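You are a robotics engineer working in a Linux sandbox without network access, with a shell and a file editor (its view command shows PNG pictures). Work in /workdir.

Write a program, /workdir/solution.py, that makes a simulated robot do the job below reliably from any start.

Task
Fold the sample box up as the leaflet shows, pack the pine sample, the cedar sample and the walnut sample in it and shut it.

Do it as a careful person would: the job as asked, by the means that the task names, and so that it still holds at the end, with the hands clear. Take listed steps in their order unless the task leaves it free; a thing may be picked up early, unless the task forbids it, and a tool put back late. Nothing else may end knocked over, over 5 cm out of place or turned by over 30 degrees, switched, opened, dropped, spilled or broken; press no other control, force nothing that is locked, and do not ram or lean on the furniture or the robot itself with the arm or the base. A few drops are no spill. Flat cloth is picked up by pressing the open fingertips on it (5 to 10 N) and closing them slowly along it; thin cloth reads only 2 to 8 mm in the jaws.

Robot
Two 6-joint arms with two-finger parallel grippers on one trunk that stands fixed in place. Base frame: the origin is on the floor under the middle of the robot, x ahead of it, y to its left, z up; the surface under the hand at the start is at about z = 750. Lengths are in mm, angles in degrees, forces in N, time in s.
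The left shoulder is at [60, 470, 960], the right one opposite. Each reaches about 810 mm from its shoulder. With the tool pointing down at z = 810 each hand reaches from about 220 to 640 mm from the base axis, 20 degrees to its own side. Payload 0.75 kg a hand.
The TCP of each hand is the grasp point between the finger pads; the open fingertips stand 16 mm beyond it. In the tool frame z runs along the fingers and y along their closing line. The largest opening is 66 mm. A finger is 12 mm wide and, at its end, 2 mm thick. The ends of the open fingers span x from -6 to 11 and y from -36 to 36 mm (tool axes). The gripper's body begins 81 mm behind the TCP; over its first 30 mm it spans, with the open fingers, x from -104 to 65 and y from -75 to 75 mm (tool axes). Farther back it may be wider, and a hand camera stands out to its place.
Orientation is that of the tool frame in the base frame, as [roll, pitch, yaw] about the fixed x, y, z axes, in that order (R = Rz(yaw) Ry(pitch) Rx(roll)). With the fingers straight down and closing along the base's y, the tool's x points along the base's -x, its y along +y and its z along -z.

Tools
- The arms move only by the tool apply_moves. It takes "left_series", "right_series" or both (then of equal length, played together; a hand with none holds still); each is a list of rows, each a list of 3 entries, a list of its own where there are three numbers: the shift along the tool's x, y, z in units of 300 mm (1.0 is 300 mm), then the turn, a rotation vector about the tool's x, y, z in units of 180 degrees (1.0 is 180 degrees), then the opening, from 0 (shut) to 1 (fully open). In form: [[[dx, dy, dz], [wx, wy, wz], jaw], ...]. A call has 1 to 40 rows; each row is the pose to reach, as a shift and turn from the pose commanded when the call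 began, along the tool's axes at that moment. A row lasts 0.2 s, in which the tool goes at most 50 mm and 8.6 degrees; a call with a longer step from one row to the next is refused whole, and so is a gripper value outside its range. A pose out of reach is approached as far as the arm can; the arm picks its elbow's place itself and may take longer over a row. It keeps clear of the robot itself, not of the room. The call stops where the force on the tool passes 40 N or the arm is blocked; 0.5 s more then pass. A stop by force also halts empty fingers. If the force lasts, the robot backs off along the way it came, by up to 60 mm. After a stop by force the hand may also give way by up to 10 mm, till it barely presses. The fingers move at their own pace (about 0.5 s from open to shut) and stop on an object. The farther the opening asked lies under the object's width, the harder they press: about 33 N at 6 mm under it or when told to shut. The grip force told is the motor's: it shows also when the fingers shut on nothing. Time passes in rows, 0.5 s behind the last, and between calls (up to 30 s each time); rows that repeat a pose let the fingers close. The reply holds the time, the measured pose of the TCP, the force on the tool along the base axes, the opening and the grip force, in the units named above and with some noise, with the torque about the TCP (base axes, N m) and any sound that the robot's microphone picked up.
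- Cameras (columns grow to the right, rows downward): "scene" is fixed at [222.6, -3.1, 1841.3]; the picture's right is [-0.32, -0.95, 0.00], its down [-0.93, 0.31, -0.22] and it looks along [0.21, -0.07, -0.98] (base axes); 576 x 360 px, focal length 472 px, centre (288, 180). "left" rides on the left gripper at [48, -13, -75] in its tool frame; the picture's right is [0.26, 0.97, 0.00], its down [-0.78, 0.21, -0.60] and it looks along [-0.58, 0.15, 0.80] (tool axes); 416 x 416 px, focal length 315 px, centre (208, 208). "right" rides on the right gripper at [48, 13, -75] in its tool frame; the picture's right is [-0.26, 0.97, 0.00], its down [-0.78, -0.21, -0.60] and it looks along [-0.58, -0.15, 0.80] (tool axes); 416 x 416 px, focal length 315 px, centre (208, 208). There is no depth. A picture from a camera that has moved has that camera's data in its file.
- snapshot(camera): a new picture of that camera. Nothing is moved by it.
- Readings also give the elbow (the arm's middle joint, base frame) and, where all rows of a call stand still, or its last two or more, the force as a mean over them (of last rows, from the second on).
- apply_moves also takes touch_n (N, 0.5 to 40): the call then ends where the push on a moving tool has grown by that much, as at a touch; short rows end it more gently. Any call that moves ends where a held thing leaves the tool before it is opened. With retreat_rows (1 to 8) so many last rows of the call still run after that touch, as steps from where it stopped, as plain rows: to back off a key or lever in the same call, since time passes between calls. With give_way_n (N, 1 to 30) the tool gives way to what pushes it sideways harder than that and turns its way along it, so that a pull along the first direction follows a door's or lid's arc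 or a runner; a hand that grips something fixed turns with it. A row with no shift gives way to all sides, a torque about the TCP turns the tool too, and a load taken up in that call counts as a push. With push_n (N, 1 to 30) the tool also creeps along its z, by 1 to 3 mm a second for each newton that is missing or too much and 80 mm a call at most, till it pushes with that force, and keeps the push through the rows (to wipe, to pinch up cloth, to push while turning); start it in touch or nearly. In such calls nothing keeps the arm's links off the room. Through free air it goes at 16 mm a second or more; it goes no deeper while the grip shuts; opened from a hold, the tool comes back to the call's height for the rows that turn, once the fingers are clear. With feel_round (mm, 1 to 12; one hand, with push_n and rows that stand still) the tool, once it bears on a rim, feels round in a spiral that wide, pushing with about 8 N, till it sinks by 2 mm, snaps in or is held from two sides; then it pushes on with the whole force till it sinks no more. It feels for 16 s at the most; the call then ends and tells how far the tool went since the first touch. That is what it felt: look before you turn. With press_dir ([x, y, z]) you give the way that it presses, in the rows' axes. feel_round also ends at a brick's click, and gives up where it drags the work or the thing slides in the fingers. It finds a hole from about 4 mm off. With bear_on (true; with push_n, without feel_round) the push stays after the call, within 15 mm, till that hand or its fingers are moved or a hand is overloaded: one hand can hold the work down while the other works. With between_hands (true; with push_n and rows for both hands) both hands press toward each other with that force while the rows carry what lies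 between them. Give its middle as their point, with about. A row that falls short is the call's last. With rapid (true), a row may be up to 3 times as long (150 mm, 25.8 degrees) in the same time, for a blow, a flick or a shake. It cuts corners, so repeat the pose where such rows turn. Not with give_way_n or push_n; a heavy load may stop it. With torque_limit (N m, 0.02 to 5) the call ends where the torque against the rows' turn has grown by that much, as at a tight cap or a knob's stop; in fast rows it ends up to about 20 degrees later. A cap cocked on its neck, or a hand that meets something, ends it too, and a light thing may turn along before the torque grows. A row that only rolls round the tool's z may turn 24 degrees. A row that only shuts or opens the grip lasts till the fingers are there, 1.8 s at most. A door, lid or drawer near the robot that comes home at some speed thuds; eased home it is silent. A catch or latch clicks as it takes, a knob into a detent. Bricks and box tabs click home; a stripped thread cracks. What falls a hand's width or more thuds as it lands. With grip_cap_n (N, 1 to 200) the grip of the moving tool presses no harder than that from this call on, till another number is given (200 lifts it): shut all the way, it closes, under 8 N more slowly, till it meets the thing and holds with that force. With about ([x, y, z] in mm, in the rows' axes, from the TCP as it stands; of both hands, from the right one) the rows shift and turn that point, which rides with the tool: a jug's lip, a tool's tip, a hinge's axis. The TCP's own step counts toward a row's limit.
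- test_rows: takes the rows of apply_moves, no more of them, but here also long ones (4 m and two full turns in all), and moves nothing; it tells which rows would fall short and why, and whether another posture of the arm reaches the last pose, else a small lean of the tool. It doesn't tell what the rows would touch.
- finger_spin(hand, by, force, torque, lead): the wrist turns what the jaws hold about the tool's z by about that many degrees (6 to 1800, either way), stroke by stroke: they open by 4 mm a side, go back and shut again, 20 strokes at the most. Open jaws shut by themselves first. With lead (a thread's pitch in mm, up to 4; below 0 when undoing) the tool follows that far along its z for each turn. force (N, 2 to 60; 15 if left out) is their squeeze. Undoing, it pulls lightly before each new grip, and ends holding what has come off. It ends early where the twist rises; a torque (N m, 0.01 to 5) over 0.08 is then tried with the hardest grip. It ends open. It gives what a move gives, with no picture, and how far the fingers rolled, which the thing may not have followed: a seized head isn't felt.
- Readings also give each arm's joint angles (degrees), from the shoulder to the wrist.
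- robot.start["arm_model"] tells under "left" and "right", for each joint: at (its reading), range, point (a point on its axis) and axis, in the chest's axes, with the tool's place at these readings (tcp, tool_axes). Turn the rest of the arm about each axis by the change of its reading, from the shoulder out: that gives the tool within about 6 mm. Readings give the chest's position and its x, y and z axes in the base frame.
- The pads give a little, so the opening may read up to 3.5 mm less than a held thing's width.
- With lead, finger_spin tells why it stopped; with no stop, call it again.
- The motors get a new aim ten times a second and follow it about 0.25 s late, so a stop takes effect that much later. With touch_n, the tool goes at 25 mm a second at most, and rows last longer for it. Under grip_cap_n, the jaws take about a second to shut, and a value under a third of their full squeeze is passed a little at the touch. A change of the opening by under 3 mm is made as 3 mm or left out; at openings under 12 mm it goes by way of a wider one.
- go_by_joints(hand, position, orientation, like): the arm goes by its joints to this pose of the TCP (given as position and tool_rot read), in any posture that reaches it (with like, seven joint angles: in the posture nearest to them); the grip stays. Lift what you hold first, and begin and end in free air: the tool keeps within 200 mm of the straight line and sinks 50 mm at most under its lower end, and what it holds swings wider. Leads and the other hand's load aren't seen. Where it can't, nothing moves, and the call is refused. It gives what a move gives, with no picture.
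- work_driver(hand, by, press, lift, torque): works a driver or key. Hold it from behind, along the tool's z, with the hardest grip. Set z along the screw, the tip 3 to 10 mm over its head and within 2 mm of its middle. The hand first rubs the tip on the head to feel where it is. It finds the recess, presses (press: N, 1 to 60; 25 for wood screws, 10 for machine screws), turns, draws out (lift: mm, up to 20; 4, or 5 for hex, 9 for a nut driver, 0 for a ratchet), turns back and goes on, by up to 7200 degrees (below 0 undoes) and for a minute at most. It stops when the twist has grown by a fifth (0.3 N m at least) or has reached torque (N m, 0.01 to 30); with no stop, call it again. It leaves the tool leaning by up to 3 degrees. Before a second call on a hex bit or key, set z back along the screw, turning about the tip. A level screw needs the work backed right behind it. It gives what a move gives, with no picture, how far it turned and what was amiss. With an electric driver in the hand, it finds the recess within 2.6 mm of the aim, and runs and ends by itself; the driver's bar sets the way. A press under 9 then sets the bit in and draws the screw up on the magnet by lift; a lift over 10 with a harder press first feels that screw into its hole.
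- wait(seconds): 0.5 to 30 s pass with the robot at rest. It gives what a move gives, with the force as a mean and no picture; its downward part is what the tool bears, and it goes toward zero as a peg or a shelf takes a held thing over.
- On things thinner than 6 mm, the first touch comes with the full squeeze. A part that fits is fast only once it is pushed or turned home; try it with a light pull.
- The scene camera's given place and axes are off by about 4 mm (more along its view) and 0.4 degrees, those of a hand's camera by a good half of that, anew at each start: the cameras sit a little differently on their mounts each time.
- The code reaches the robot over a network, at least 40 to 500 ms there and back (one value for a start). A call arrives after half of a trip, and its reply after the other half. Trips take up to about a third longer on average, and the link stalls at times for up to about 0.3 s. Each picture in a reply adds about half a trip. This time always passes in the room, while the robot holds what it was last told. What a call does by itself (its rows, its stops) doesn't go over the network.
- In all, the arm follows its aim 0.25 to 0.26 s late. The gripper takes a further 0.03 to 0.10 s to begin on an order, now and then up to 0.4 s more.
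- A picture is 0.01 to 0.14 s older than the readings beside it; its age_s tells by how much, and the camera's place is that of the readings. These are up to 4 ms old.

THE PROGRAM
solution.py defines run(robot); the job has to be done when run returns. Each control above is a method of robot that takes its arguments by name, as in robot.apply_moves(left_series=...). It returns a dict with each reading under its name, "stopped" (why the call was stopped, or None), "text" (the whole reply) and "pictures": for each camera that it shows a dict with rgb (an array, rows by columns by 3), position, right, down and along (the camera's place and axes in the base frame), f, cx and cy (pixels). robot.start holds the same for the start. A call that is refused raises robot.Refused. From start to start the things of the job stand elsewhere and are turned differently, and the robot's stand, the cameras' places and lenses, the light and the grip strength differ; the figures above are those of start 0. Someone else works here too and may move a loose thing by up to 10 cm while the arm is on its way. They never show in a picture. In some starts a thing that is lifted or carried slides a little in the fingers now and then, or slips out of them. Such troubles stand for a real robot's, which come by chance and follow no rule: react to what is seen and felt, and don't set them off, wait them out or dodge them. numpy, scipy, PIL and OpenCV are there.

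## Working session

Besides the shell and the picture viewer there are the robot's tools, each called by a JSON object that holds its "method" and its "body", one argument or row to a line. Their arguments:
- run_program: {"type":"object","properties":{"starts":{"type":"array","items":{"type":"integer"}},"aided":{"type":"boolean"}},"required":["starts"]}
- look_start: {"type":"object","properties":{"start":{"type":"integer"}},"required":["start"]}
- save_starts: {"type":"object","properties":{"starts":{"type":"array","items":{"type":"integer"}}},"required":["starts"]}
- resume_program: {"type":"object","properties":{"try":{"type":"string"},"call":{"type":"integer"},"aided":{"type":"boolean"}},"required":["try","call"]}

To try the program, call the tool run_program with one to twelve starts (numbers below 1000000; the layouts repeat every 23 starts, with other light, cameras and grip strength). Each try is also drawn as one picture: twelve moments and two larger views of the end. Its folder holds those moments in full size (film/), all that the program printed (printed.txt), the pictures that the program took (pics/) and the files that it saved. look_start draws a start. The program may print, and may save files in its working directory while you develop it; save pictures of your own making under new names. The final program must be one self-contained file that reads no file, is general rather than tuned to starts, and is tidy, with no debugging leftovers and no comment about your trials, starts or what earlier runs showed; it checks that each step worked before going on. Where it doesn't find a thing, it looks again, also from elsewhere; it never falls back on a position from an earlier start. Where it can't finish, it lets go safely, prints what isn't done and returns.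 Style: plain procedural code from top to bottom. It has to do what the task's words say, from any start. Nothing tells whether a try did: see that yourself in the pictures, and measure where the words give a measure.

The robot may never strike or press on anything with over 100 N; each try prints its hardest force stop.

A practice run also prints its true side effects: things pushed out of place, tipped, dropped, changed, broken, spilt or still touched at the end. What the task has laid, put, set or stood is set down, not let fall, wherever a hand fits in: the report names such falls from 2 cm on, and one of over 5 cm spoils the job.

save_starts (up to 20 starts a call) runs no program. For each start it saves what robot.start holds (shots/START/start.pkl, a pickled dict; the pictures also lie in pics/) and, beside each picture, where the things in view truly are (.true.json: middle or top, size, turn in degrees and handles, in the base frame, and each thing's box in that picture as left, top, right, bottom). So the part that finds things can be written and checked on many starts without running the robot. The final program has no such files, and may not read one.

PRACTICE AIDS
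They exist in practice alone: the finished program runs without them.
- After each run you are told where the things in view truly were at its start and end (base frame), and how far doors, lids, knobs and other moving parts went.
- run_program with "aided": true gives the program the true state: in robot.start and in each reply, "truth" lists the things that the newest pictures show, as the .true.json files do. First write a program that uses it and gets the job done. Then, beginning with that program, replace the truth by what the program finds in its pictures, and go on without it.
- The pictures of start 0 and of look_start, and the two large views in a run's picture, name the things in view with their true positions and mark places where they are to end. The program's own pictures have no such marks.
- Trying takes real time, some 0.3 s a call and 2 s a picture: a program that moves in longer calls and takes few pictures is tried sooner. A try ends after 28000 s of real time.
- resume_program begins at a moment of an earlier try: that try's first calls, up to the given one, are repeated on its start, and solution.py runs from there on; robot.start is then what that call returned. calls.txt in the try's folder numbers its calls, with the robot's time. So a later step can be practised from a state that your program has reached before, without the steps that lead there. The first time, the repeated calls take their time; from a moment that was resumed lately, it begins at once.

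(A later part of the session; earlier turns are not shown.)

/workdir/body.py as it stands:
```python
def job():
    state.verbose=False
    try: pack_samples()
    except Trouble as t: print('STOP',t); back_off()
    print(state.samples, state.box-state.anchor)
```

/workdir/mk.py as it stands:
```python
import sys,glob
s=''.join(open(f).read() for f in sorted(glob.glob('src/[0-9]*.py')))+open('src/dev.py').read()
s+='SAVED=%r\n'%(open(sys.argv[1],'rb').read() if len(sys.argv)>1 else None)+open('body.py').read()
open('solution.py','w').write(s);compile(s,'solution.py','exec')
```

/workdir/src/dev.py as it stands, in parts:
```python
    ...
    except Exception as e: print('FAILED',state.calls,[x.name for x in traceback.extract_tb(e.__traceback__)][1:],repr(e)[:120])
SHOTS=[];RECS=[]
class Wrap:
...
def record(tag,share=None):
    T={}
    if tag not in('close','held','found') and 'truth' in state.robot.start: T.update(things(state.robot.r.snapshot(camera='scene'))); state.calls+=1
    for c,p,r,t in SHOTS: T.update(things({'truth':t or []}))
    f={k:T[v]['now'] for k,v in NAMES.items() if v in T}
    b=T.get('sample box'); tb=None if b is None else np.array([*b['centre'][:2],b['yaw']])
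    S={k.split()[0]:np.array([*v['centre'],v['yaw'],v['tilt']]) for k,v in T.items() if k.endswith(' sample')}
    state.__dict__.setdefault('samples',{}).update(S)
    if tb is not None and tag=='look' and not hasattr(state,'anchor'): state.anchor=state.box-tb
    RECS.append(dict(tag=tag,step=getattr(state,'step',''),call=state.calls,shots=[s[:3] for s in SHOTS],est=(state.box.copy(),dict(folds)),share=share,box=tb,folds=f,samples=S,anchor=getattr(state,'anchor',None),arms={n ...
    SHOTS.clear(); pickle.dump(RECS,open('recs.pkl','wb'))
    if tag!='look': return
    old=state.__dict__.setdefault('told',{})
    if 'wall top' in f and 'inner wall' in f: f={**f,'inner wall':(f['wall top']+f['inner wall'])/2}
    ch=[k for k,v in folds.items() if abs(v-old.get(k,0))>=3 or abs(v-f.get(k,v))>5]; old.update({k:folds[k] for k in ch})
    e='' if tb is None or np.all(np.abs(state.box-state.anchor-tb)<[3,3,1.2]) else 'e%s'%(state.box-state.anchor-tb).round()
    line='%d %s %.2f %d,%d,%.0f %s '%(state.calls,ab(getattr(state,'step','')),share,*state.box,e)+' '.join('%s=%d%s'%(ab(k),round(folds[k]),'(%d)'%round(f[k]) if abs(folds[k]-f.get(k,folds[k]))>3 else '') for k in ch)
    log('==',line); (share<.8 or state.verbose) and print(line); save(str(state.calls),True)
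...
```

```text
truly, at the start (base frame, mm): sample box middle [474.0, 46.0, 751.0], turned 8.0 degrees; pine sample middle [334.0, -297.0, 763.0], turned -104.0 degrees; sample box inside top [474.0, 48.0, 753.0], turned 8.0 degrees; cedar sample middle [439.0, -285.0, 763.0], turned -111.0 degrees; walnut sample middle [590.0, -323.0, 763.0], turned -52.0 degrees; sample box left side middle [363.0, 30.0, 751.0], turned to 0.0 degrees (shut 90.0, open 0.0); sample box left back ear middle [346.0, 145.0, 751.0], turned to 0.0 degrees (shut 90.0, open 0.0); sample box inner wall middle [500.0, -126.0, 751.0], turned to 0.0 degrees (shut 90.0, open 0.0); sample box left front ear middle [381.0, -86.0, 751.0], turned to -0.0 degrees (shut 90.0, open 0.0); sample box wall top middle [496.0, -98.0, 751.0], turned to -0.0 degrees (shut 90.0, open 0.0); sample box front wall middle [491.0, -70.0, 751.0], turned to -0.0 degrees (shut 90.0, open 0.0); sample box back wall middle [457.0, 162.0, 751.0], turned to -0.0 degrees (shut 90.0, open 0.0); sample box left lid wing middle [339.0, 261.0, 751.0], turned to 0.0 degrees (shut 90.0, open 0.0); sample box right front ear middle [602.0, -54.0, 751.0], turned to -0.0 degrees (shut 90.0, open 0.0); sample box lid middle [440.0, 273.0, 751.0], turned to 0.0 degrees (shut 90.0, open 0.0); sample box right side middle [585.0, 63.0, 751.0], turned to 0.0 degrees (shut 90.0, open 0.0)
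truly, at the end (base frame, mm): sample box middle [421.0, 88.0, 752.0], turned -1.0 degrees; pine sample middle [334.0, -297.0, 763.0], turned -104.0 degrees; sample box inside top [421.0, 90.0, 753.0], turned -1.0 degrees; cedar sample middle [439.0, -285.0, 763.0], turned -111.0 degrees; walnut sample middle [590.0, -323.0, 763.0], turned -52.0 degrees; sample box inner wall middle [420.0, -19.0, 807.0], turned to 70.9 degrees (shut 90.0, open 0.0); sample box wall top middle [420.0, -40.0, 791.0], turned to 33.0 degrees (shut 90.0, open 0.0); sample box front wall middle [420.0, -21.0, 770.0], turned to 45.5 degrees (shut 90.0, open 0.0); sample box right front ear middle [476.0, -1.0, 776.0], turned to 89.8 degrees (shut 90.0, open 0.0); sample box left front ear middle [364.0, 0.0, 776.0], turned to 89.6 degrees (shut 90.0, open 0.0); sample box lid middle [423.0, 317.0, 751.0], turned to 0.1 degrees (shut 90.0, open 0.0); sample box right back ear middle [479.0, 175.0, 776.0], turned to 91.8 degrees (shut 90.0, open 0.0); sample box left back ear middle [365.0, 175.0, 776.0], turned to 93.4 degrees (shut 90.0, open 0.0); sample box back wall middle [422.0, 206.0, 752.0], turned to -0.1 degrees (shut 90.0, open 0.0); sample box right lid wing middle [525.0, 320.0, 752.0], turned to 0.2 degrees (shut 90.0, open 0.0); sample box left lid wing middle [322.0, 322.0, 752.0], turned to 0.2 degrees (shut 90.0, open 0.0)
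truly, parts that move: sample box left side turns from 90 (shut) to 0 (open) degrees: 0 at the start, 0 to 160.9 on the way, 91.9 at the end; sample box left back ear turns from 90 (shut) to 0 (open) degrees: 0 at the start, -78.5 to 159.3 on the way, 93.4 at the end; sample box inner wall turns from 90 (shut) to 0 (open) degrees: 0 at the start, 0 to 121.2 on the way, 70.9 at the end; sample box left front ear turns from 90 (shut) to 0 (open) degrees: -0 at the start, -78.5 to 153 on the way, 89.6 at the end; sample box wall top turns from 90 (shut) to 0 (open) degrees: -0 at the start, -0 to 95.4 on the way, 33 at the end; sample box front wall turns from 90 (shut) to 0 (open) degrees: -0 at the start, -0.1 to 90.9 on the way, 45.5 at the end; sample box back wall turns from 90 (shut) to 0 (open) degrees: -0 at the start, -1.1 to 2.9 on the way, -0.1 at the end; sample box left lid wing turns from 90 (shut) to 0 (open) degrees: 0 at the start, 0 to 0.3 on the way, 0.2 at the end
Stopped, as locking the front wall did not work. Not done: folding the tray, folding the lid, packing the samples, shutting the box.

start 514: the program ran to its end; ended at 798 s after 405 calls; force stops 0; side effects: none; picture: runs/092_start514/film.png
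truly, at the start (base frame, mm): sample box middle [452.0, 20.0, 751.0], turned 0.0 degrees; pine sample middle [316.0, -282.0, 763.0], turned -103.0 degrees; sample box inside top [452.0, 22.0, 753.0], turned 0.0 degrees; cedar sample middle [440.0, -281.0, 763.0], turned -108.0 degrees; walnut sample middle [534.0, -278.0, 763.0], turned -90.0 degrees; sample box left side middle [340.0, 21.0, 751.0], turned to 0.0 degrees (shut 90.0, open 0.0); sample box left back ear middle [340.0, 137.0, 751.0], turned to 0.0 degrees (shut 90.0, open 0.0); sample box inner wall middle [451.0, -154.0, 751.0], turned to 0.0 degrees (shut 90.0, open 0.0); sample box wall top middle [451.0, -126.0, 751.0], turned to -0.0 degrees (shut 90.0, open 0.0); sample box left front ear middle [339.0, -97.0, 751.0], turned to -0.0 degrees (shut 90.0, open 0.0); sample box back wall middle [452.0, 137.0, 751.0], turned to -0.0 degrees (shut 90.0, open 0.0); sample box front wall middle [451.0, -97.0, 751.0], turned to -0.0 degrees (shut 90.0, open 0.0); sample box left lid wing middle [351.0, 253.0, 751.0], turned to 0.0 degrees (shut 90.0, open 0.0); sample box lid middle [453.0, 249.0, 751.0], turned to 0.0 degrees (shut 90.0, open 0.0); sample box right front ear middle [563.0, -98.0, 751.0], turned to -0.0 degrees (shut 90.0, open 0.0); sample box right side middle [564.0, 19.0, 751.0], turned to 0.0 degrees (shut 90.0, open 0.0)
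truly, at the end (base frame, mm): sample box wall top middle [394.0, -49.0, 803.0], turned to 89.7 degrees (shut 90.0, open 0.0); sample box lid flap middle [394.0, -41.0, 783.0], turned to 86.3 degrees (shut 90.0, open 0.0); sample box front wall middle [394.0, -52.0, 777.0], turned to 89.5 degrees (shut 90.0, open 0.0); sample box inner wall middle [394.0, -45.0, 777.0], turned to 90.8 degrees (shut 90.0, open 0.0); sample box lid middle [395.0, 47.0, 803.0], turned to 92.1 degrees (shut 90.0, open 0.0); sample box left lid wing middle [312.0, 44.0, 783.0], turned to 88.0 degrees (shut 90.0, open 0.0); sample box right side middle [481.0, 40.0, 777.0], turned to 89.9 degrees (shut 90.0, open 0.0); sample box left side middle [308.0, 40.0, 777.0], turned to 89.9 degrees (shut 90.0, open 0.0); sample box back wall middle [395.0, 133.0, 777.0], turned to 87.5 degrees (shut 90.0, open 0.0); leaflet middle [732.0, 46.0, 883.0], turned -85.0 degrees
truly, parts that move: sample box left side turns from 90 (shut) to 0 (open) degrees: 0 at the start, 0 to 160.9 on the way, 89.9 at the end; sample box left back ear turns from 90 (shut) to 0 (open) degrees: 0 at the start, -78.5 to 160.8 on the way, 89.5 at the end; sample box inner wall turns from 90 (shut) to 0 (open) degrees: 0 at the start, 0 to 110.7 on the way, 90.8 at the end; sample box wall top turns from 90 (shut) to 0 (open) degrees: -0 at the start, -0 to 96.8 on the way, 89.7 at the end; sample box left front ear turns from 90 (shut) to 0 (open) degrees: -0 at the start, -78.6 to 148.5 on the way, 89.6 at the end; sample box back wall turns from 90 (shut) to 0 (open) degrees: -0 at the start, -0.2 to 90.6 on the way, 87.5 at the end; sample box front wall turns from 90 (shut) to 0 (open) degrees: -0 at the start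, -0.1 to 90.7 on the way, 89.5 at the end; sample box left lid wing turns from 90 (shut) to 0 (open) degrees: 0 at the start, 0 to 150.4 on the way, 88 at the end
The box is folded, packed and shut.

start 515: the program ran to its end; ended at 984 s after 446 calls; force stops 0; side effects: none; picture: runs/092_start515/film.png
truly, at the start (base frame, mm): sample box middle [429.0, -27.0, 751.0], turned 6.0 degrees; pine sample middle [336.0, -298.0, 763.0], turned -63.0 degrees; sample box inside top [429.0, -26.0, 753.0], turned 6.0 degrees; cedar sample middle [478.0, -308.0, 763.0], turned -90.0 degrees; walnut sample middle [557.0, -262.0, 763.0], turned -119.0 degrees; sample box left side middle [318.0, -39.0, 751.0], turned to 0.0 degrees (shut 90.0, open 0.0); sample box left back ear middle [306.0, 77.0, 751.0], turned to 0.0 degrees (shut 90.0, open 0.0); sample box back wall middle [417.0, 89.0, 751.0], turned to -0.0 degrees (shut 90.0, open 0.0); sample box left front ear middle [330.0, -156.0, 751.0], turned to -0.0 degrees (shut 90.0, open 0.0); sample box front wall middle [441.0, -144.0, 751.0], turned to -0.0 degrees (shut 90.0, open 0.0); sample box right side middle [541.0, -16.0, 751.0], turned to 0.0 degrees (shut 90.0, open 0.0); sample box wall top middle [444.0, -173.0, 751.0], turned to -0.0 degrees (shut 90.0, open 0.0); sample box left lid wing middle [304.0, 194.0, 751.0], turned to 0.0 degrees (shut 90.0, open 0.0); sample box right back ear middle [529.0, 100.0, 751.0], turned to 0.0 degrees (shut 90.0, open 0.0); sample box lid middle [406.0, 201.0, 751.0], turned to 0.0 degrees (shut 90.0, open 0.0); sample box inner wall middle [447.0, -201.0, 751.0], turned to 0.0 degrees (shut 90.0, open 0.0)
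truly, at the end (base frame, mm): sample box wall top middle [401.0, -43.0, 803.0], turned to 90.2 degrees (shut 90.0, open 0.0); sample box front wall middle [401.0, -46.0, 777.0], turned to 89.5 degrees (shut 90.0, open 0.0); sample box lid flap middle [401.0, -35.0, 781.0], turned to 85.8 degrees (shut 90.0, open 0.0); sample box inner wall middle [401.0, -39.0, 777.0], turned to 90.3 degrees (shut 90.0, open 0.0); sample box lid middle [403.0, 53.0, 802.0], turned to 92.5 degrees (shut 90.0, open 0.0); sample box left lid wing middle [320.0, 51.0, 782.0], turned to 88.0 degrees (shut 90.0, open 0.0); sample box right side middle [489.0, 44.0, 777.0], turned to 89.9 degrees (shut 90.0, open 0.0); sample box left side middle [316.0, 47.0, 777.0], turned to 89.9 degrees (shut 90.0, open 0.0); sample box back wall middle [404.0, 139.0, 777.0], turned to 87.5 degrees (shut 90.0, open 0.0)
truly, parts that move: sample box left side turns from 90 (shut) to 0 (open) degrees: 0 at the start, 0 to 161.2 on the way, 89.9 at the end; sample box left back ear turns from 90 (shut) to 0 (open) degrees: 0 at the start, -78.9 to 157 on the way, 89.5 at the end; sample box back wall turns from 90 (shut) to 0 (open) degrees: -0 at the start, -1.4 to 90.6 on the way, 87.5 at the end; sample box left front ear turns from 90 (shut) to 0 (open) degrees: -0 at the start, -78.9 to 152.5 on the way, 89.6 at the end; sample box front wall turns from 90 (shut) to 0 (open) degrees: -0 at the start, -0.1 to 90.8 on the way, 89.5 at the end; sample box right side turns from 90 (shut) to 0 (open) degrees: 0 at the start, 0 to 160.9 on the way, 89.9 at the end; sample box wall top turns from 90 (shut) to 0 (open) degrees: -0 at the start, -0 to 95.7 on the way, 90.2 at the end; sample box left lid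 wing turns from 90 (shut) to 0 (open) degrees: 0 at the start, 0 to 149.9 on the way, 88 at the end
The box is folded, packed and shut.

start 516: the program ran to its end; ended at 894 s after 438 calls; force stops 0; side effects: none; picture: runs/092_start516/film.png
truly, at the start (base frame, mm): sample box middle [415.0, 32.0, 751.0], turned 1.0 degrees; pine sample middle [345.0, -292.0, 763.0], turned -109.0 degrees; sample box inside top [415.0, 33.0, 753.0], turned 1.0 degrees; cedar sample middle [449.0, -342.0, 763.0], turned -102.0 degrees; walnut sample middle [571.0, -330.0, 763.0], turned -74.0 degrees; sample box left side middle [303.0, 30.0, 751.0], turned to 0.0 degrees (shut 90.0, open 0.0); sample box left front ear middle [305.0, -87.0, 751.0], turned to -0.0 degrees (shut 90.0, open 0.0); sample box front wall middle [417.0, -86.0, 751.0], turned to -0.0 degrees (shut 90.0, open 0.0); sample box wall top middle [417.0, -114.0, 751.0], turned to -0.0 degrees (shut 90.0, open 0.0); sample box left back ear middle [302.0, 147.0, 751.0], turned to 0.0 degrees (shut 90.0, open 0.0); sample box inner wall middle [418.0, -143.0, 751.0], turned to 0.0 degrees (shut 90.0, open 0.0); sample box back wall middle [414.0, 149.0, 751.0], turned to -0.0 degrees (shut 90.0, open 0.0); sample box right side middle [528.0, 33.0, 751.0], turned to 0.0 degrees (shut 90.0, open 0.0); sample box right front ear middle [529.0, -84.0, 751.0], turned to -0.0 degrees (shut 90.0, open 0.0); sample box left lid wing middle [310.0, 263.0, 751.0], turned to 0.0 degrees (shut 90.0, open 0.0); sample box right back ear middle [526.0, 150.0, 751.0], turned to 0.0 degrees (shut 90.0, open 0.0)
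truly, at the end (base frame, mm): sample box wall top middle [401.0, -46.0, 803.0], turned to 90.3 degrees (shut 90.0, open 0.0); sample box front wall middle [401.0, -49.0, 777.0], turned to 89.5 degrees (shut 90.0, open 0.0); sample box lid flap middle [401.0, -38.0, 781.0], turned to 85.7 degrees (shut 90.0, open 0.0); sample box inner wall middle [401.0, -43.0, 777.0], turned to 90.2 degrees (shut 90.0, open 0.0); sample box lid middle [402.0, 50.0, 802.0], turned to 92.7 degrees (shut 90.0, open 0.0); sample box right lid wing middle [484.0, 46.0, 782.0], turned to 88.5 degrees (shut 90.0, open 0.0); sample box right side middle [488.0, 42.0, 777.0], turned to 90.0 degrees (shut 90.0, open 0.0); sample box left lid wing middle [319.0, 46.0, 782.0], turned to 88.0 degrees (shut 90.0, open 0.0); sample box left side middle [315.0, 43.0, 777.0], turned to 90.0 degrees (shut 90.0, open 0.0); sample box back wall middle [402.0, 135.0, 777.0], turned to 87.5 degrees (shut 90.0, open 0.0); leaflet middle [748.0, 55.0, 883.0], turned -91.0 degrees
truly, parts that move: sample box left side turns from 90 (shut) to 0 (open) degrees: 0 at the start, 0 to 160.9 on the way, 90 at the end; sample box left front ear turns from 90 (shut) to 0 (open) degrees: -0 at the start, -78.4 to 148.4 on the way, 89.6 at the end; sample box front wall turns from 90 (shut) to 0 (open) degrees: -0 at the start, -0.1 to 90.7 on the way, 89.5 at the end; sample box wall top turns from 90 (shut) to 0 (open) degrees: -0 at the start, -0 to 97.1 on the way, 90.3 at the end; sample box left back ear turns from 90 (shut) to 0 (open) degrees: 0 at the start, -78.4 to 158.6 on the way, 89.5 at the end; sample box inner wall turns from 90 (shut) to 0 (open) degrees: 0 at the start, 0 to 111.8 on the way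, 90.2 at the end; sample box back wall turns from 90 (shut) to 0 (open) degrees: -0 at the start, -0.1 to 90.6 on the way, 87.5 at the end; sample box right side turns from 90 (shut) to 0 (open) degrees: 0 at the start, 0 to 161.1 on the way, 90 at the end
packing the walnut sample: the walnut sample is not where it should be
The box is folded, packed and shut.

start 517: the program ran to its end; ended at 1044 s after 438 calls; force stops 0; side effects: none; picture: runs/092_start517/film.png
truly, at the start (base frame, mm): sample box middle [426.0, 21.0, 751.0], turned 9.0 degrees; pine sample middle [342.0, -305.0, 763.0], turned -108.0 degrees; sample box inside top [426.0, 22.0, 753.0], turned 9.0 degrees; cedar sample middle [502.0, -342.0, 763.0], turned -120.0 degrees; walnut sample middle [602.0, -254.0, 763.0], turned -96.0 degrees; sample box left side middle [315.0, 4.0, 751.0], turned to 0.0 degrees (shut 90.0, open 0.0); sample box left back ear middle [298.0, 119.0, 751.0], turned to 0.0 degrees (shut 90.0, open 0.0); sample box back wall middle [408.0, 137.0, 751.0], turned to -0.0 degrees (shut 90.0, open 0.0); sample box inner wall middle [453.0, -152.0, 751.0], turned to 0.0 degrees (shut 90.0, open 0.0); sample box left front ear middle [333.0, -112.0, 751.0], turned to -0.0 degrees (shut 90.0, open 0.0); sample box wall top middle [448.0, -124.0, 751.0], turned to -0.0 degrees (shut 90.0, open 0.0); sample box front wall middle [444.0, -95.0, 751.0], turned to -0.0 degrees (shut 90.0, open 0.0); sample box left lid wing middle [290.0, 235.0, 751.0], turned to 0.0 degrees (shut 90.0, open 0.0); sample box right side middle [537.0, 38.0, 751.0], turned to 0.0 degrees (shut 90.0, open 0.0); sample box lid middle [391.0, 247.0, 751.0], turned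 to 0.0 degrees (shut 90.0, open 0.0); sample box right back ear middle [519.0, 153.0, 751.0], turned to 0.0 degrees (shut 90.0, open 0.0)
truly, at the end (base frame, mm): sample box wall top middle [396.0, -44.0, 803.0], turned to 89.3 degrees (shut 90.0, open 0.0); sample box front wall middle [396.0, -47.0, 777.0], turned to 89.5 degrees (shut 90.0, open 0.0); sample box lid flap middle [396.0, -36.0, 782.0], turned to 86.0 degrees (shut 90.0, open 0.0); sample box inner wall middle [396.0, -41.0, 777.0], turned to 91.2 degrees (shut 90.0, open 0.0); sample box lid middle [396.0, 52.0, 803.0], turned to 92.4 degrees (shut 90.0, open 0.0); sample box left lid wing middle [314.0, 48.0, 783.0], turned to 88.0 degrees (shut 90.0, open 0.0); sample box right side middle [483.0, 44.0, 777.0], turned to 90.0 degrees (shut 90.0, open 0.0); sample box left side middle [310.0, 45.0, 777.0], turned to 90.0 degrees (shut 90.0, open 0.0); sample box back wall middle [397.0, 137.0, 777.0], turned to 87.5 degrees (shut 90.0, open 0.0)
truly, parts that move: sample box left side turns from 90 (shut) to 0 (open) degrees: 0 at the start, 0 to 161.4 on the way, 90 at the end; sample box left back ear turns from 90 (shut) to 0 (open) degrees: 0 at the start, -78.9 to 155.7 on the way, 89.5 at the end; sample box back wall turns from 90 (shut) to 0 (open) degrees: -0 at the start, -0.3 to 90.6 on the way, 87.5 at the end; sample box inner wall turns from 90 (shut) to 0 (open) degrees: 0 at the start, 0 to 110.9 on the way, 91.2 at the end; sample box left front ear turns from 90 (shut) to 0 (open) degrees: -0 at the start, -78.9 to 152.2 on the way, 89.6 at the end; sample box wall top turns from 90 (shut) to 0 (open) degrees: -0 at the start, -0 to 96.8 on the way, 89.3 at the end; sample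 box front wall turns from 90 (shut) to 0 (open) degrees: -0 at the start, -0.1 to 90.7 on the way, 89.5 at the end; sample box left lid wing turns from 90 (shut) to 0 (open) degrees: 0 at the start, -0.2 to 150.1 on the way, 88 at the end
The box is folded, packed and shut.

start 518: the program ran to its end; ended at 1065 s after 499 calls; force stops 0; side effects: none; picture: runs/092_start518/film.png
truly, at the start (base frame, mm): sample box middle [386.0, -4.0, 751.0], turned 5.0 degrees; pine sample middle [354.0, -311.0, 763.0], turned -85.0 degrees; sample box inside top [386.0, -2.0, 753.0], turned 5.0 degrees; cedar sample middle [454.0, -314.0, 763.0], turned -83.0 degrees; walnut sample middle [572.0, -326.0, 763.0], turned -118.0 degrees; sample box left side middle [274.0, -14.0, 751.0], turned to -0.0 degrees (shut 90.0, open 0.0); sample box front wall middle [396.0, -121.0, 751.0], turned to -0.0 degrees (shut 90.0, open 0.0); sample box left front ear middle [285.0, -131.0, 751.0], turned to -0.0 degrees (shut 90.0, open 0.0); sample box back wall middle [375.0, 113.0, 751.0], turned to -0.0 degrees (shut 90.0, open 0.0); sample box wall top middle [399.0, -150.0, 751.0], turned to -0.0 degrees (shut 90.0, open 0.0); sample box right side middle [497.0, 6.0, 751.0], turned to 0.0 degrees (shut 90.0, open 0.0); sample box left back ear middle [264.0, 102.0, 751.0], turned to 0.0 degrees (shut 90.0, open 0.0); sample box inner wall middle [401.0, -178.0, 751.0], turned to 0.0 degrees (shut 90.0, open 0.0); sample box right front ear middle [508.0, -111.0, 751.0], turned to -0.0 degrees (shut 90.0, open 0.0); sample box right back ear middle [487.0, 122.0, 751.0], turned to 0.0 degrees (shut 90.0, open 0.0); sample box lid middle [365.0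, 224.0, 751.0], turned to 0.0 degrees (shut 90.0, open 0.0)
truly, at the end (base frame, mm): sample box middle [451.0, -71.0, 751.0], turned 2.0 degrees; pine sample middle [501.0, -68.0, 766.0], turned -87.0 degrees; sample box inside top [451.0, -69.0, 753.0], turned 2.0 degrees; cedar sample middle [398.0, -71.0, 766.0], turned -90.0 degrees; walnut sample middle [449.0, -68.0, 766.0], turned -90.0 degrees; sample box lid flap middle [448.0, 18.0, 970.0], turned to 64.7 degrees (shut 90.0, open 0.0); sample box wall top middle [454.0, -159.0, 803.0], turned to 89.5 degrees (shut 90.0, open 0.0); sample box front wall middle [454.0, -163.0, 777.0], turned to 89.4 degrees (shut 90.0, open 0.0); sample box inner wall middle [454.0, -155.0, 777.0], turned to 89.7 degrees (shut 90.0, open 0.0); sample box left lid wing middle [366.0, 23.0, 879.0], turned to 88.7 degrees (shut 90.0, open 0.0); sample box lid middle [447.0, 46.0, 877.0], turned to 44.7 degrees (shut 90.0, open 0.0); sample box left side middle [365.0, -74.0, 777.0], turned to 91.2 degrees (shut 90.0, open 0.0); sample box right lid wing middle [535.0, 29.0, 879.0], turned to 74.3 degrees (shut 90.0, open 0.0); sample box right side middle [538.0, -68.0, 777.0], turned to 89.1 degrees (shut 90.0, open 0.0); sample box left back ear middle [391.0, 16.0, 776.0], turned to 89.4 degrees (shut 90.0, open 0.0); sample box right back ear middle [507.0, 20.0, 777.0], turned to 89.4 degrees (shut 90.0, open 0.0)
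truly, parts that move: sample box left side turns from 90 (shut) to 0 (open) degrees: -0 at the start, -0 to 160.2 on the way, 91.2 at the end; sample box front wall turns from 90 (shut) to 0 (open) degrees: -0 at the start, -0.1 to 90.7 on the way, 89.4 at the end; sample box left front ear turns from 90 (shut) to 0 (open) degrees: -0 at the start, -76.3 to 155 on the way, 89.6 at the end; sample box back wall turns from 90 (shut) to 0 (open) degrees: -0 at the start, -0.8 to 90.6 on the way, 58.3 at the end; sample box wall top turns from 90 (shut) to 0 (open) degrees: -0 at the start, -0 to 97.4 on the way, 89.5 at the end; sample box right side turns from 90 (shut) to 0 (open) degrees: 0 at the start, 0 to 160.9 on the way, 89.1 at the end; sample box left back ear turns from 90 (shut) to 0 (open) degrees: 0 at the start, -76.2 to 160.5 on the way, 89.4 at the end; sample box inner wall turns from 90 (shut) to 0 (open) degrees: 0 at the start, 0 to 110.6 on the way, 89.7 at the end
Stopped, as shutting the lid did not work. Not done: shutting the box.
```

```bash
cd /workdir; ls runs/092_start510 runs/092_start510/pics | tail -42 | tr '\n' ' '; tail -75 runs/092_start510/calls.txt | head -60 | cut -c1-100 | tr '\n' ';'; cat mont.py
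```

```text
362_left.json 362_left.png 363_right.json 363_right.png 387_left.json 387_left.png 388_right.json 388_right.png 394_right.json 394_right.png 399_right.json 399_right.png 401_right.json 401_right.png 408_left.json 408_left.png 409_right.json 409_right.png 416_right.json 416_right.png 421_right.json 421_right.png 423_right.json 423_right.png 427_left.json 427_left.png 428_right.json 428_right.png 433_right.json 433_right.png 440_right.json 440_right.png 442_right.json 442_right.png 446_left.json 446_left.png 447_right.json 447_right.png 465_left.json 465_left.png 466_right.json 466_right.png 339 721.0 s apply_moves;340 722.0 s apply_moves;341 722.9 s apply_moves;342 723.8 s apply_moves;343 724.8 s apply_moves;344 725.0 s snapshot;345 726.4 s apply_moves;346 727.7 s apply_moves;347 729.1 s apply_moves;348 730.6 s apply_moves;349 730.8 s snapshot;350 735.5 s apply_moves;351 735.7 s snapshot;352 737.0 s apply_moves;353 739.0 s apply_moves;354 739.9 s apply_moves;355 741.2 s apply_moves;356 743.4 s apply_moves;357 745.5 s apply_moves;358 745.8 s snapshot;359 746.1 s snapshot;360 751.8 s apply_moves;361 752.7 s apply_moves;362 753.7 s apply_moves;363 754.6 s apply_moves;364 755.5 s apply_moves;365 755.8 s snapshot;366 757.0 s apply_moves;367 758.4 s apply_moves;368 759.7 s apply_moves;369 761.2 s apply_moves;370 761.5 s snapshot;371 766.0 s apply_moves;372 766.2 s snapshot;373 767.7 s apply_moves;374 770.4 s apply_moves;375 772.4 s apply_moves;376 772.6 s snapshot;377 772.9 s snapshot;378 779.7 s apply_moves;379 781.7 s apply_moves;380 783.4 s apply_moves;381 788.4 s apply_moves;382 788.6 s snapshot;383 789.9 s apply_moves;384 790.8 s apply_moves;385 792.2 s apply_moves;386 793.5 s apply_moves;387 795.0 s apply_moves;388 795.2 s snapshot;389 800.4 s apply_moves;390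 800.6 s snapshot;391 802.0 s apply_moves;392 804.8 s apply_moves;393 806.5 s apply_moves;394 806.8 s snapshot;395 807.1 s snapshot;396 813.0 s apply_moves;397 817.9 s apply_moves;398 822.4 s apply_moves;import sys
from PIL import Image, ImageDraw
def mont(files,out,cols=3,scale=1.0):
    ims=[Image.open(f).convert('RGB') for f in files]
    w=int(max(i.width for i in ims)*scale);h=int(max(i.height for i in ims)*scale)
    W=Image.new('RGB',(w*cols,h*((len(ims)+cols-1)//cols)))
    for k,(i,f) in enumerate(zip(ims,files)):
        i=i.resize((int(i.width*scale),int(i.height*scale)),Image.LANCZOS)
        ImageDraw.Draw(i).text((3,3),f.split('/')[-1],fill=(0,255,255))
        W.paste(i,((k%cols)*w,(k//cols)*h))
    W.save(out)
if __name__=='__main__':
    mont(sys.argv[4:],sys.argv[1],int(sys.argv[2]),float(sys.argv[3]))
```

```bash
cd /workdir/runs/092_start510/pics && python3 ../../../mont.py /workdir/tmp/a.png 4 0.75 394_right.png 399_right.png 401_right.png 409_right.png 416_right.png 421_right.png 423_right.png 428_right.png 433_right.png 440_right.png 442_right.png 447_right.png; cat 423_right.json | head -c 900
```

```text
{"position": [345.9, -29.2, 902.0], "right": [-0.9737, 0.2235, 0.0436], "down": [0.1623, 0.547, 0.8212], "along": [0.1597, 0.8067, -0.569], "f": 315.0, "cx": 208.0, "cy": 208.0, "age_s": 0.034}
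```

View /workdir/tmp/a.png

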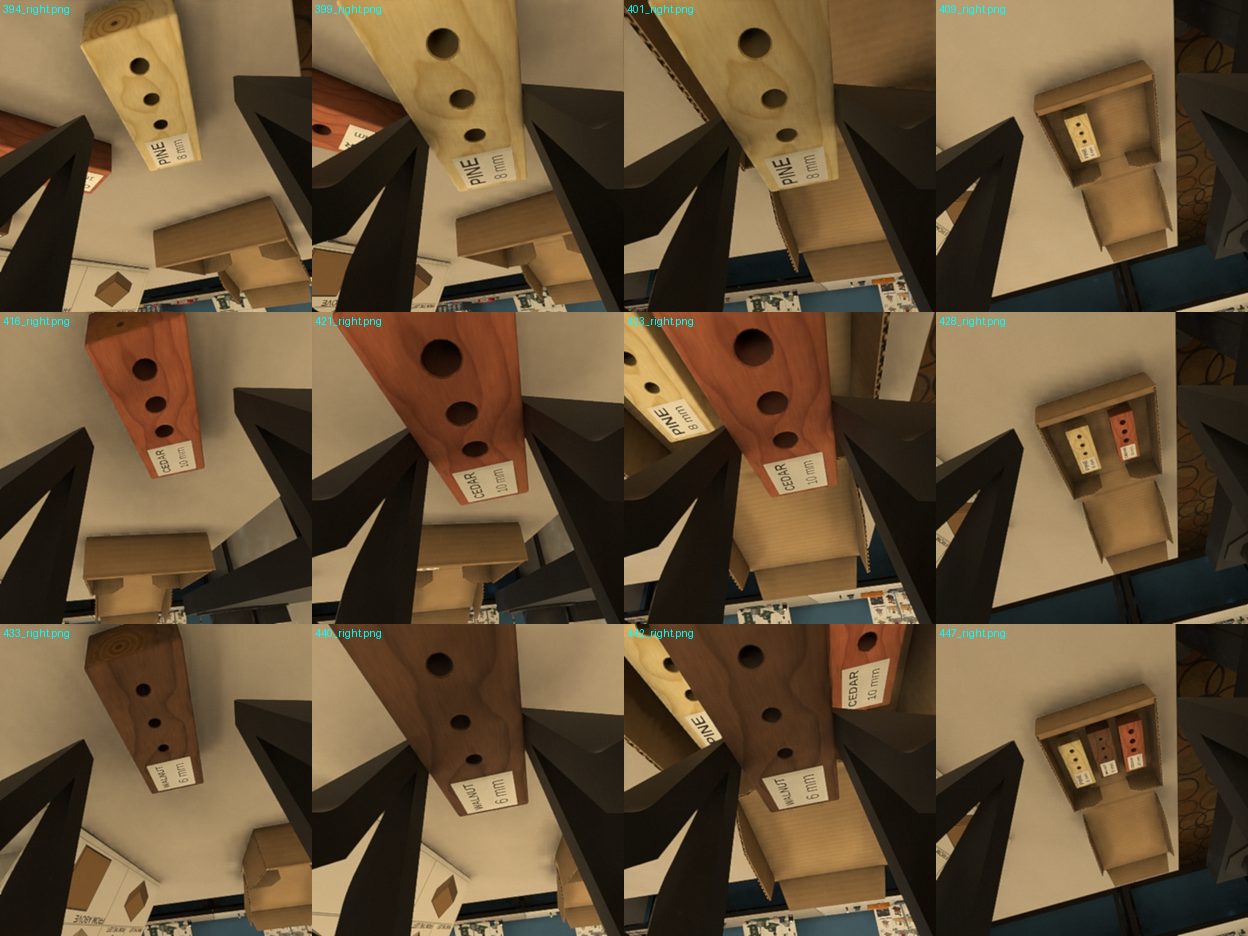

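```bash
cd /workdir/runs/092_start513/pics && ls *.png | tail -24 | tr '\n' ' '; python3 ../../../mont.py /workdir/tmp/a.png 4 0.75 $(ls *.png | tail -16 | head -12); cd ../../092_start518/pics; ls *.png | tail -44 | tr '\n' ' '
```

```text
192_left.png 193_right.png 216_left.png 217_right.png 242_left.png 243_right.png 273_left.png 274_right.png 297_left.png 298_right.png 305_left.png 306_right.png 313_left.png 314_right.png 322_left.png 323_right.png 330_left.png 331_right.png 339_left.png 340_right.png 364_left.png 365_right.png 393_left.png 394_right.png 274_right.png 286_left.png 287_right.png 307_left.png 308_right.png 319_left.png 320_right.png 340_left.png 341_right.png 352_left.png 353_right.png 375_left.png 376_right.png 382_right.png 387_right.png 390_right.png 401_left.png 402_right.png 406_right.png 411_right.png 413_right.png 425_left.png 426_right.png 431_right.png 436_right.png 438_right.png 449_left.png 450_right.png 468_left.png 469_right.png 471_left.png 472_right.png 490_left.png 491_right.png 509_left.png 510_right.png 528_left.png 529_right.png 531_left.png 532_right.png 551_left.png 552_right.png 554_left.png 555_right.png 
```

View /workdir/tmp/a.png

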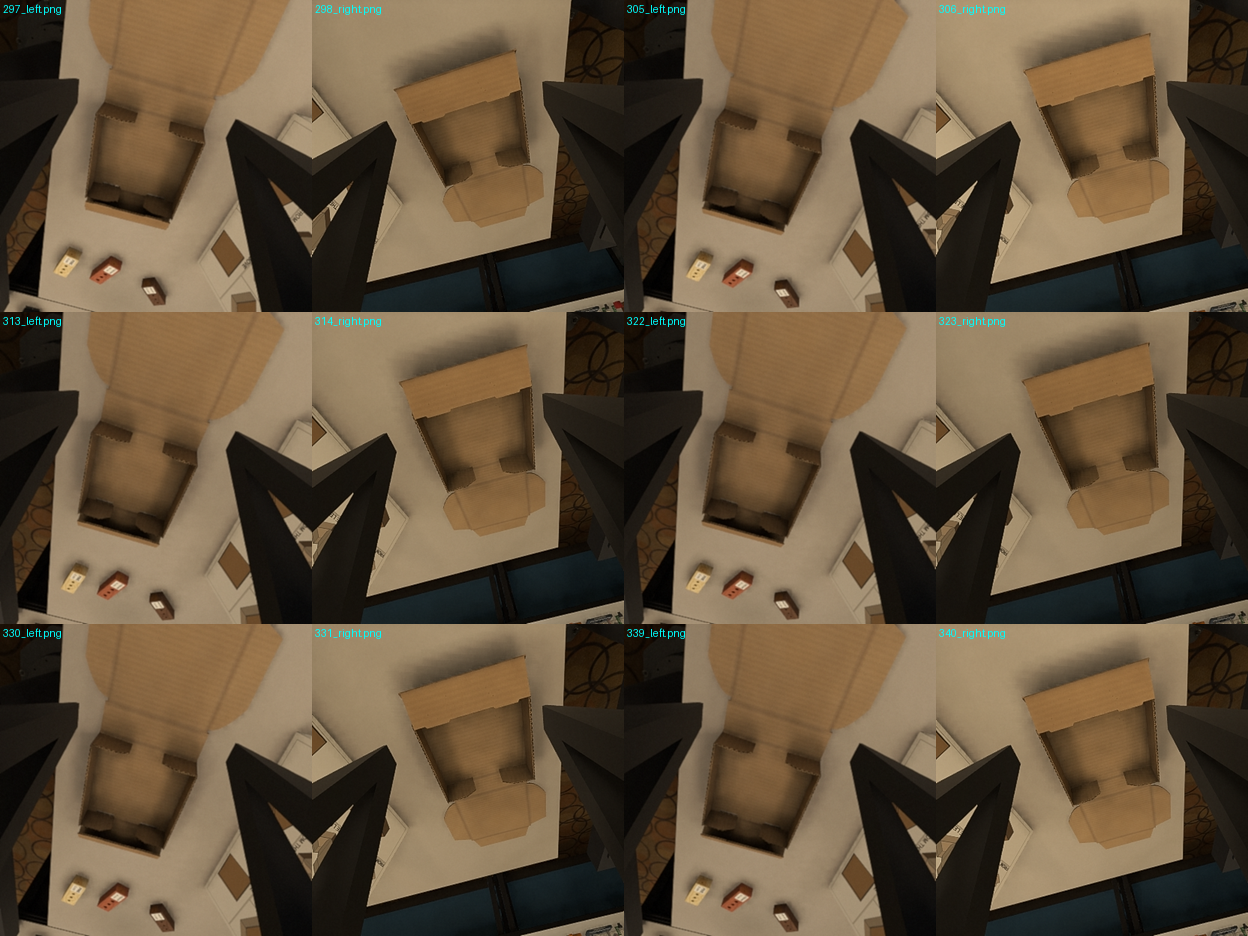

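```bash
cd /workdir/runs/092_start518/pics && python3 ../../../mont.py /workdir/tmp/a.png 4 0.75 375_left.png 376_right.png 449_left.png 450_right.png 468_left.png 469_right.png 471_left.png 472_right.png 490_left.png 491_right.png 509_left.png 510_right.png
```

```text
(no output)
```

View /workdir/tmp/a.png

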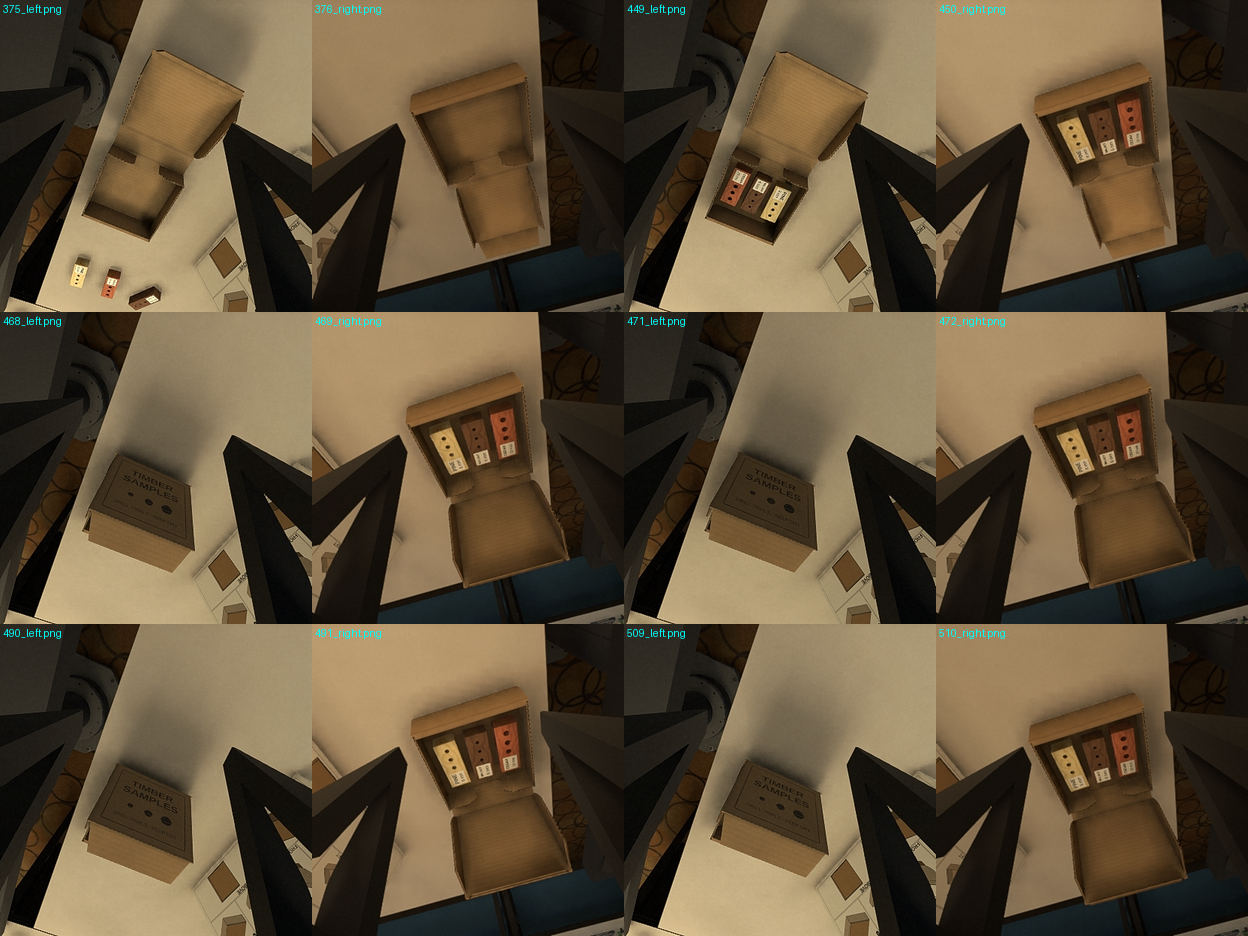

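```bash
cd /workdir; sed -i "s/if tag not in('close','held','found') and 'truth' in state.robot.start:/if SCENE and tag not in('close','held','found') and 'truth' in state.robot.start:/; s/^SHOTS=\[\];RECS=\[\]/SHOTS=[];RECS=[];SCENE=False/" src/dev.py && printf 'def job():\n    run_all(state.robot)\n' > body.py && python3 mk.py
```

```text
(no output)
```

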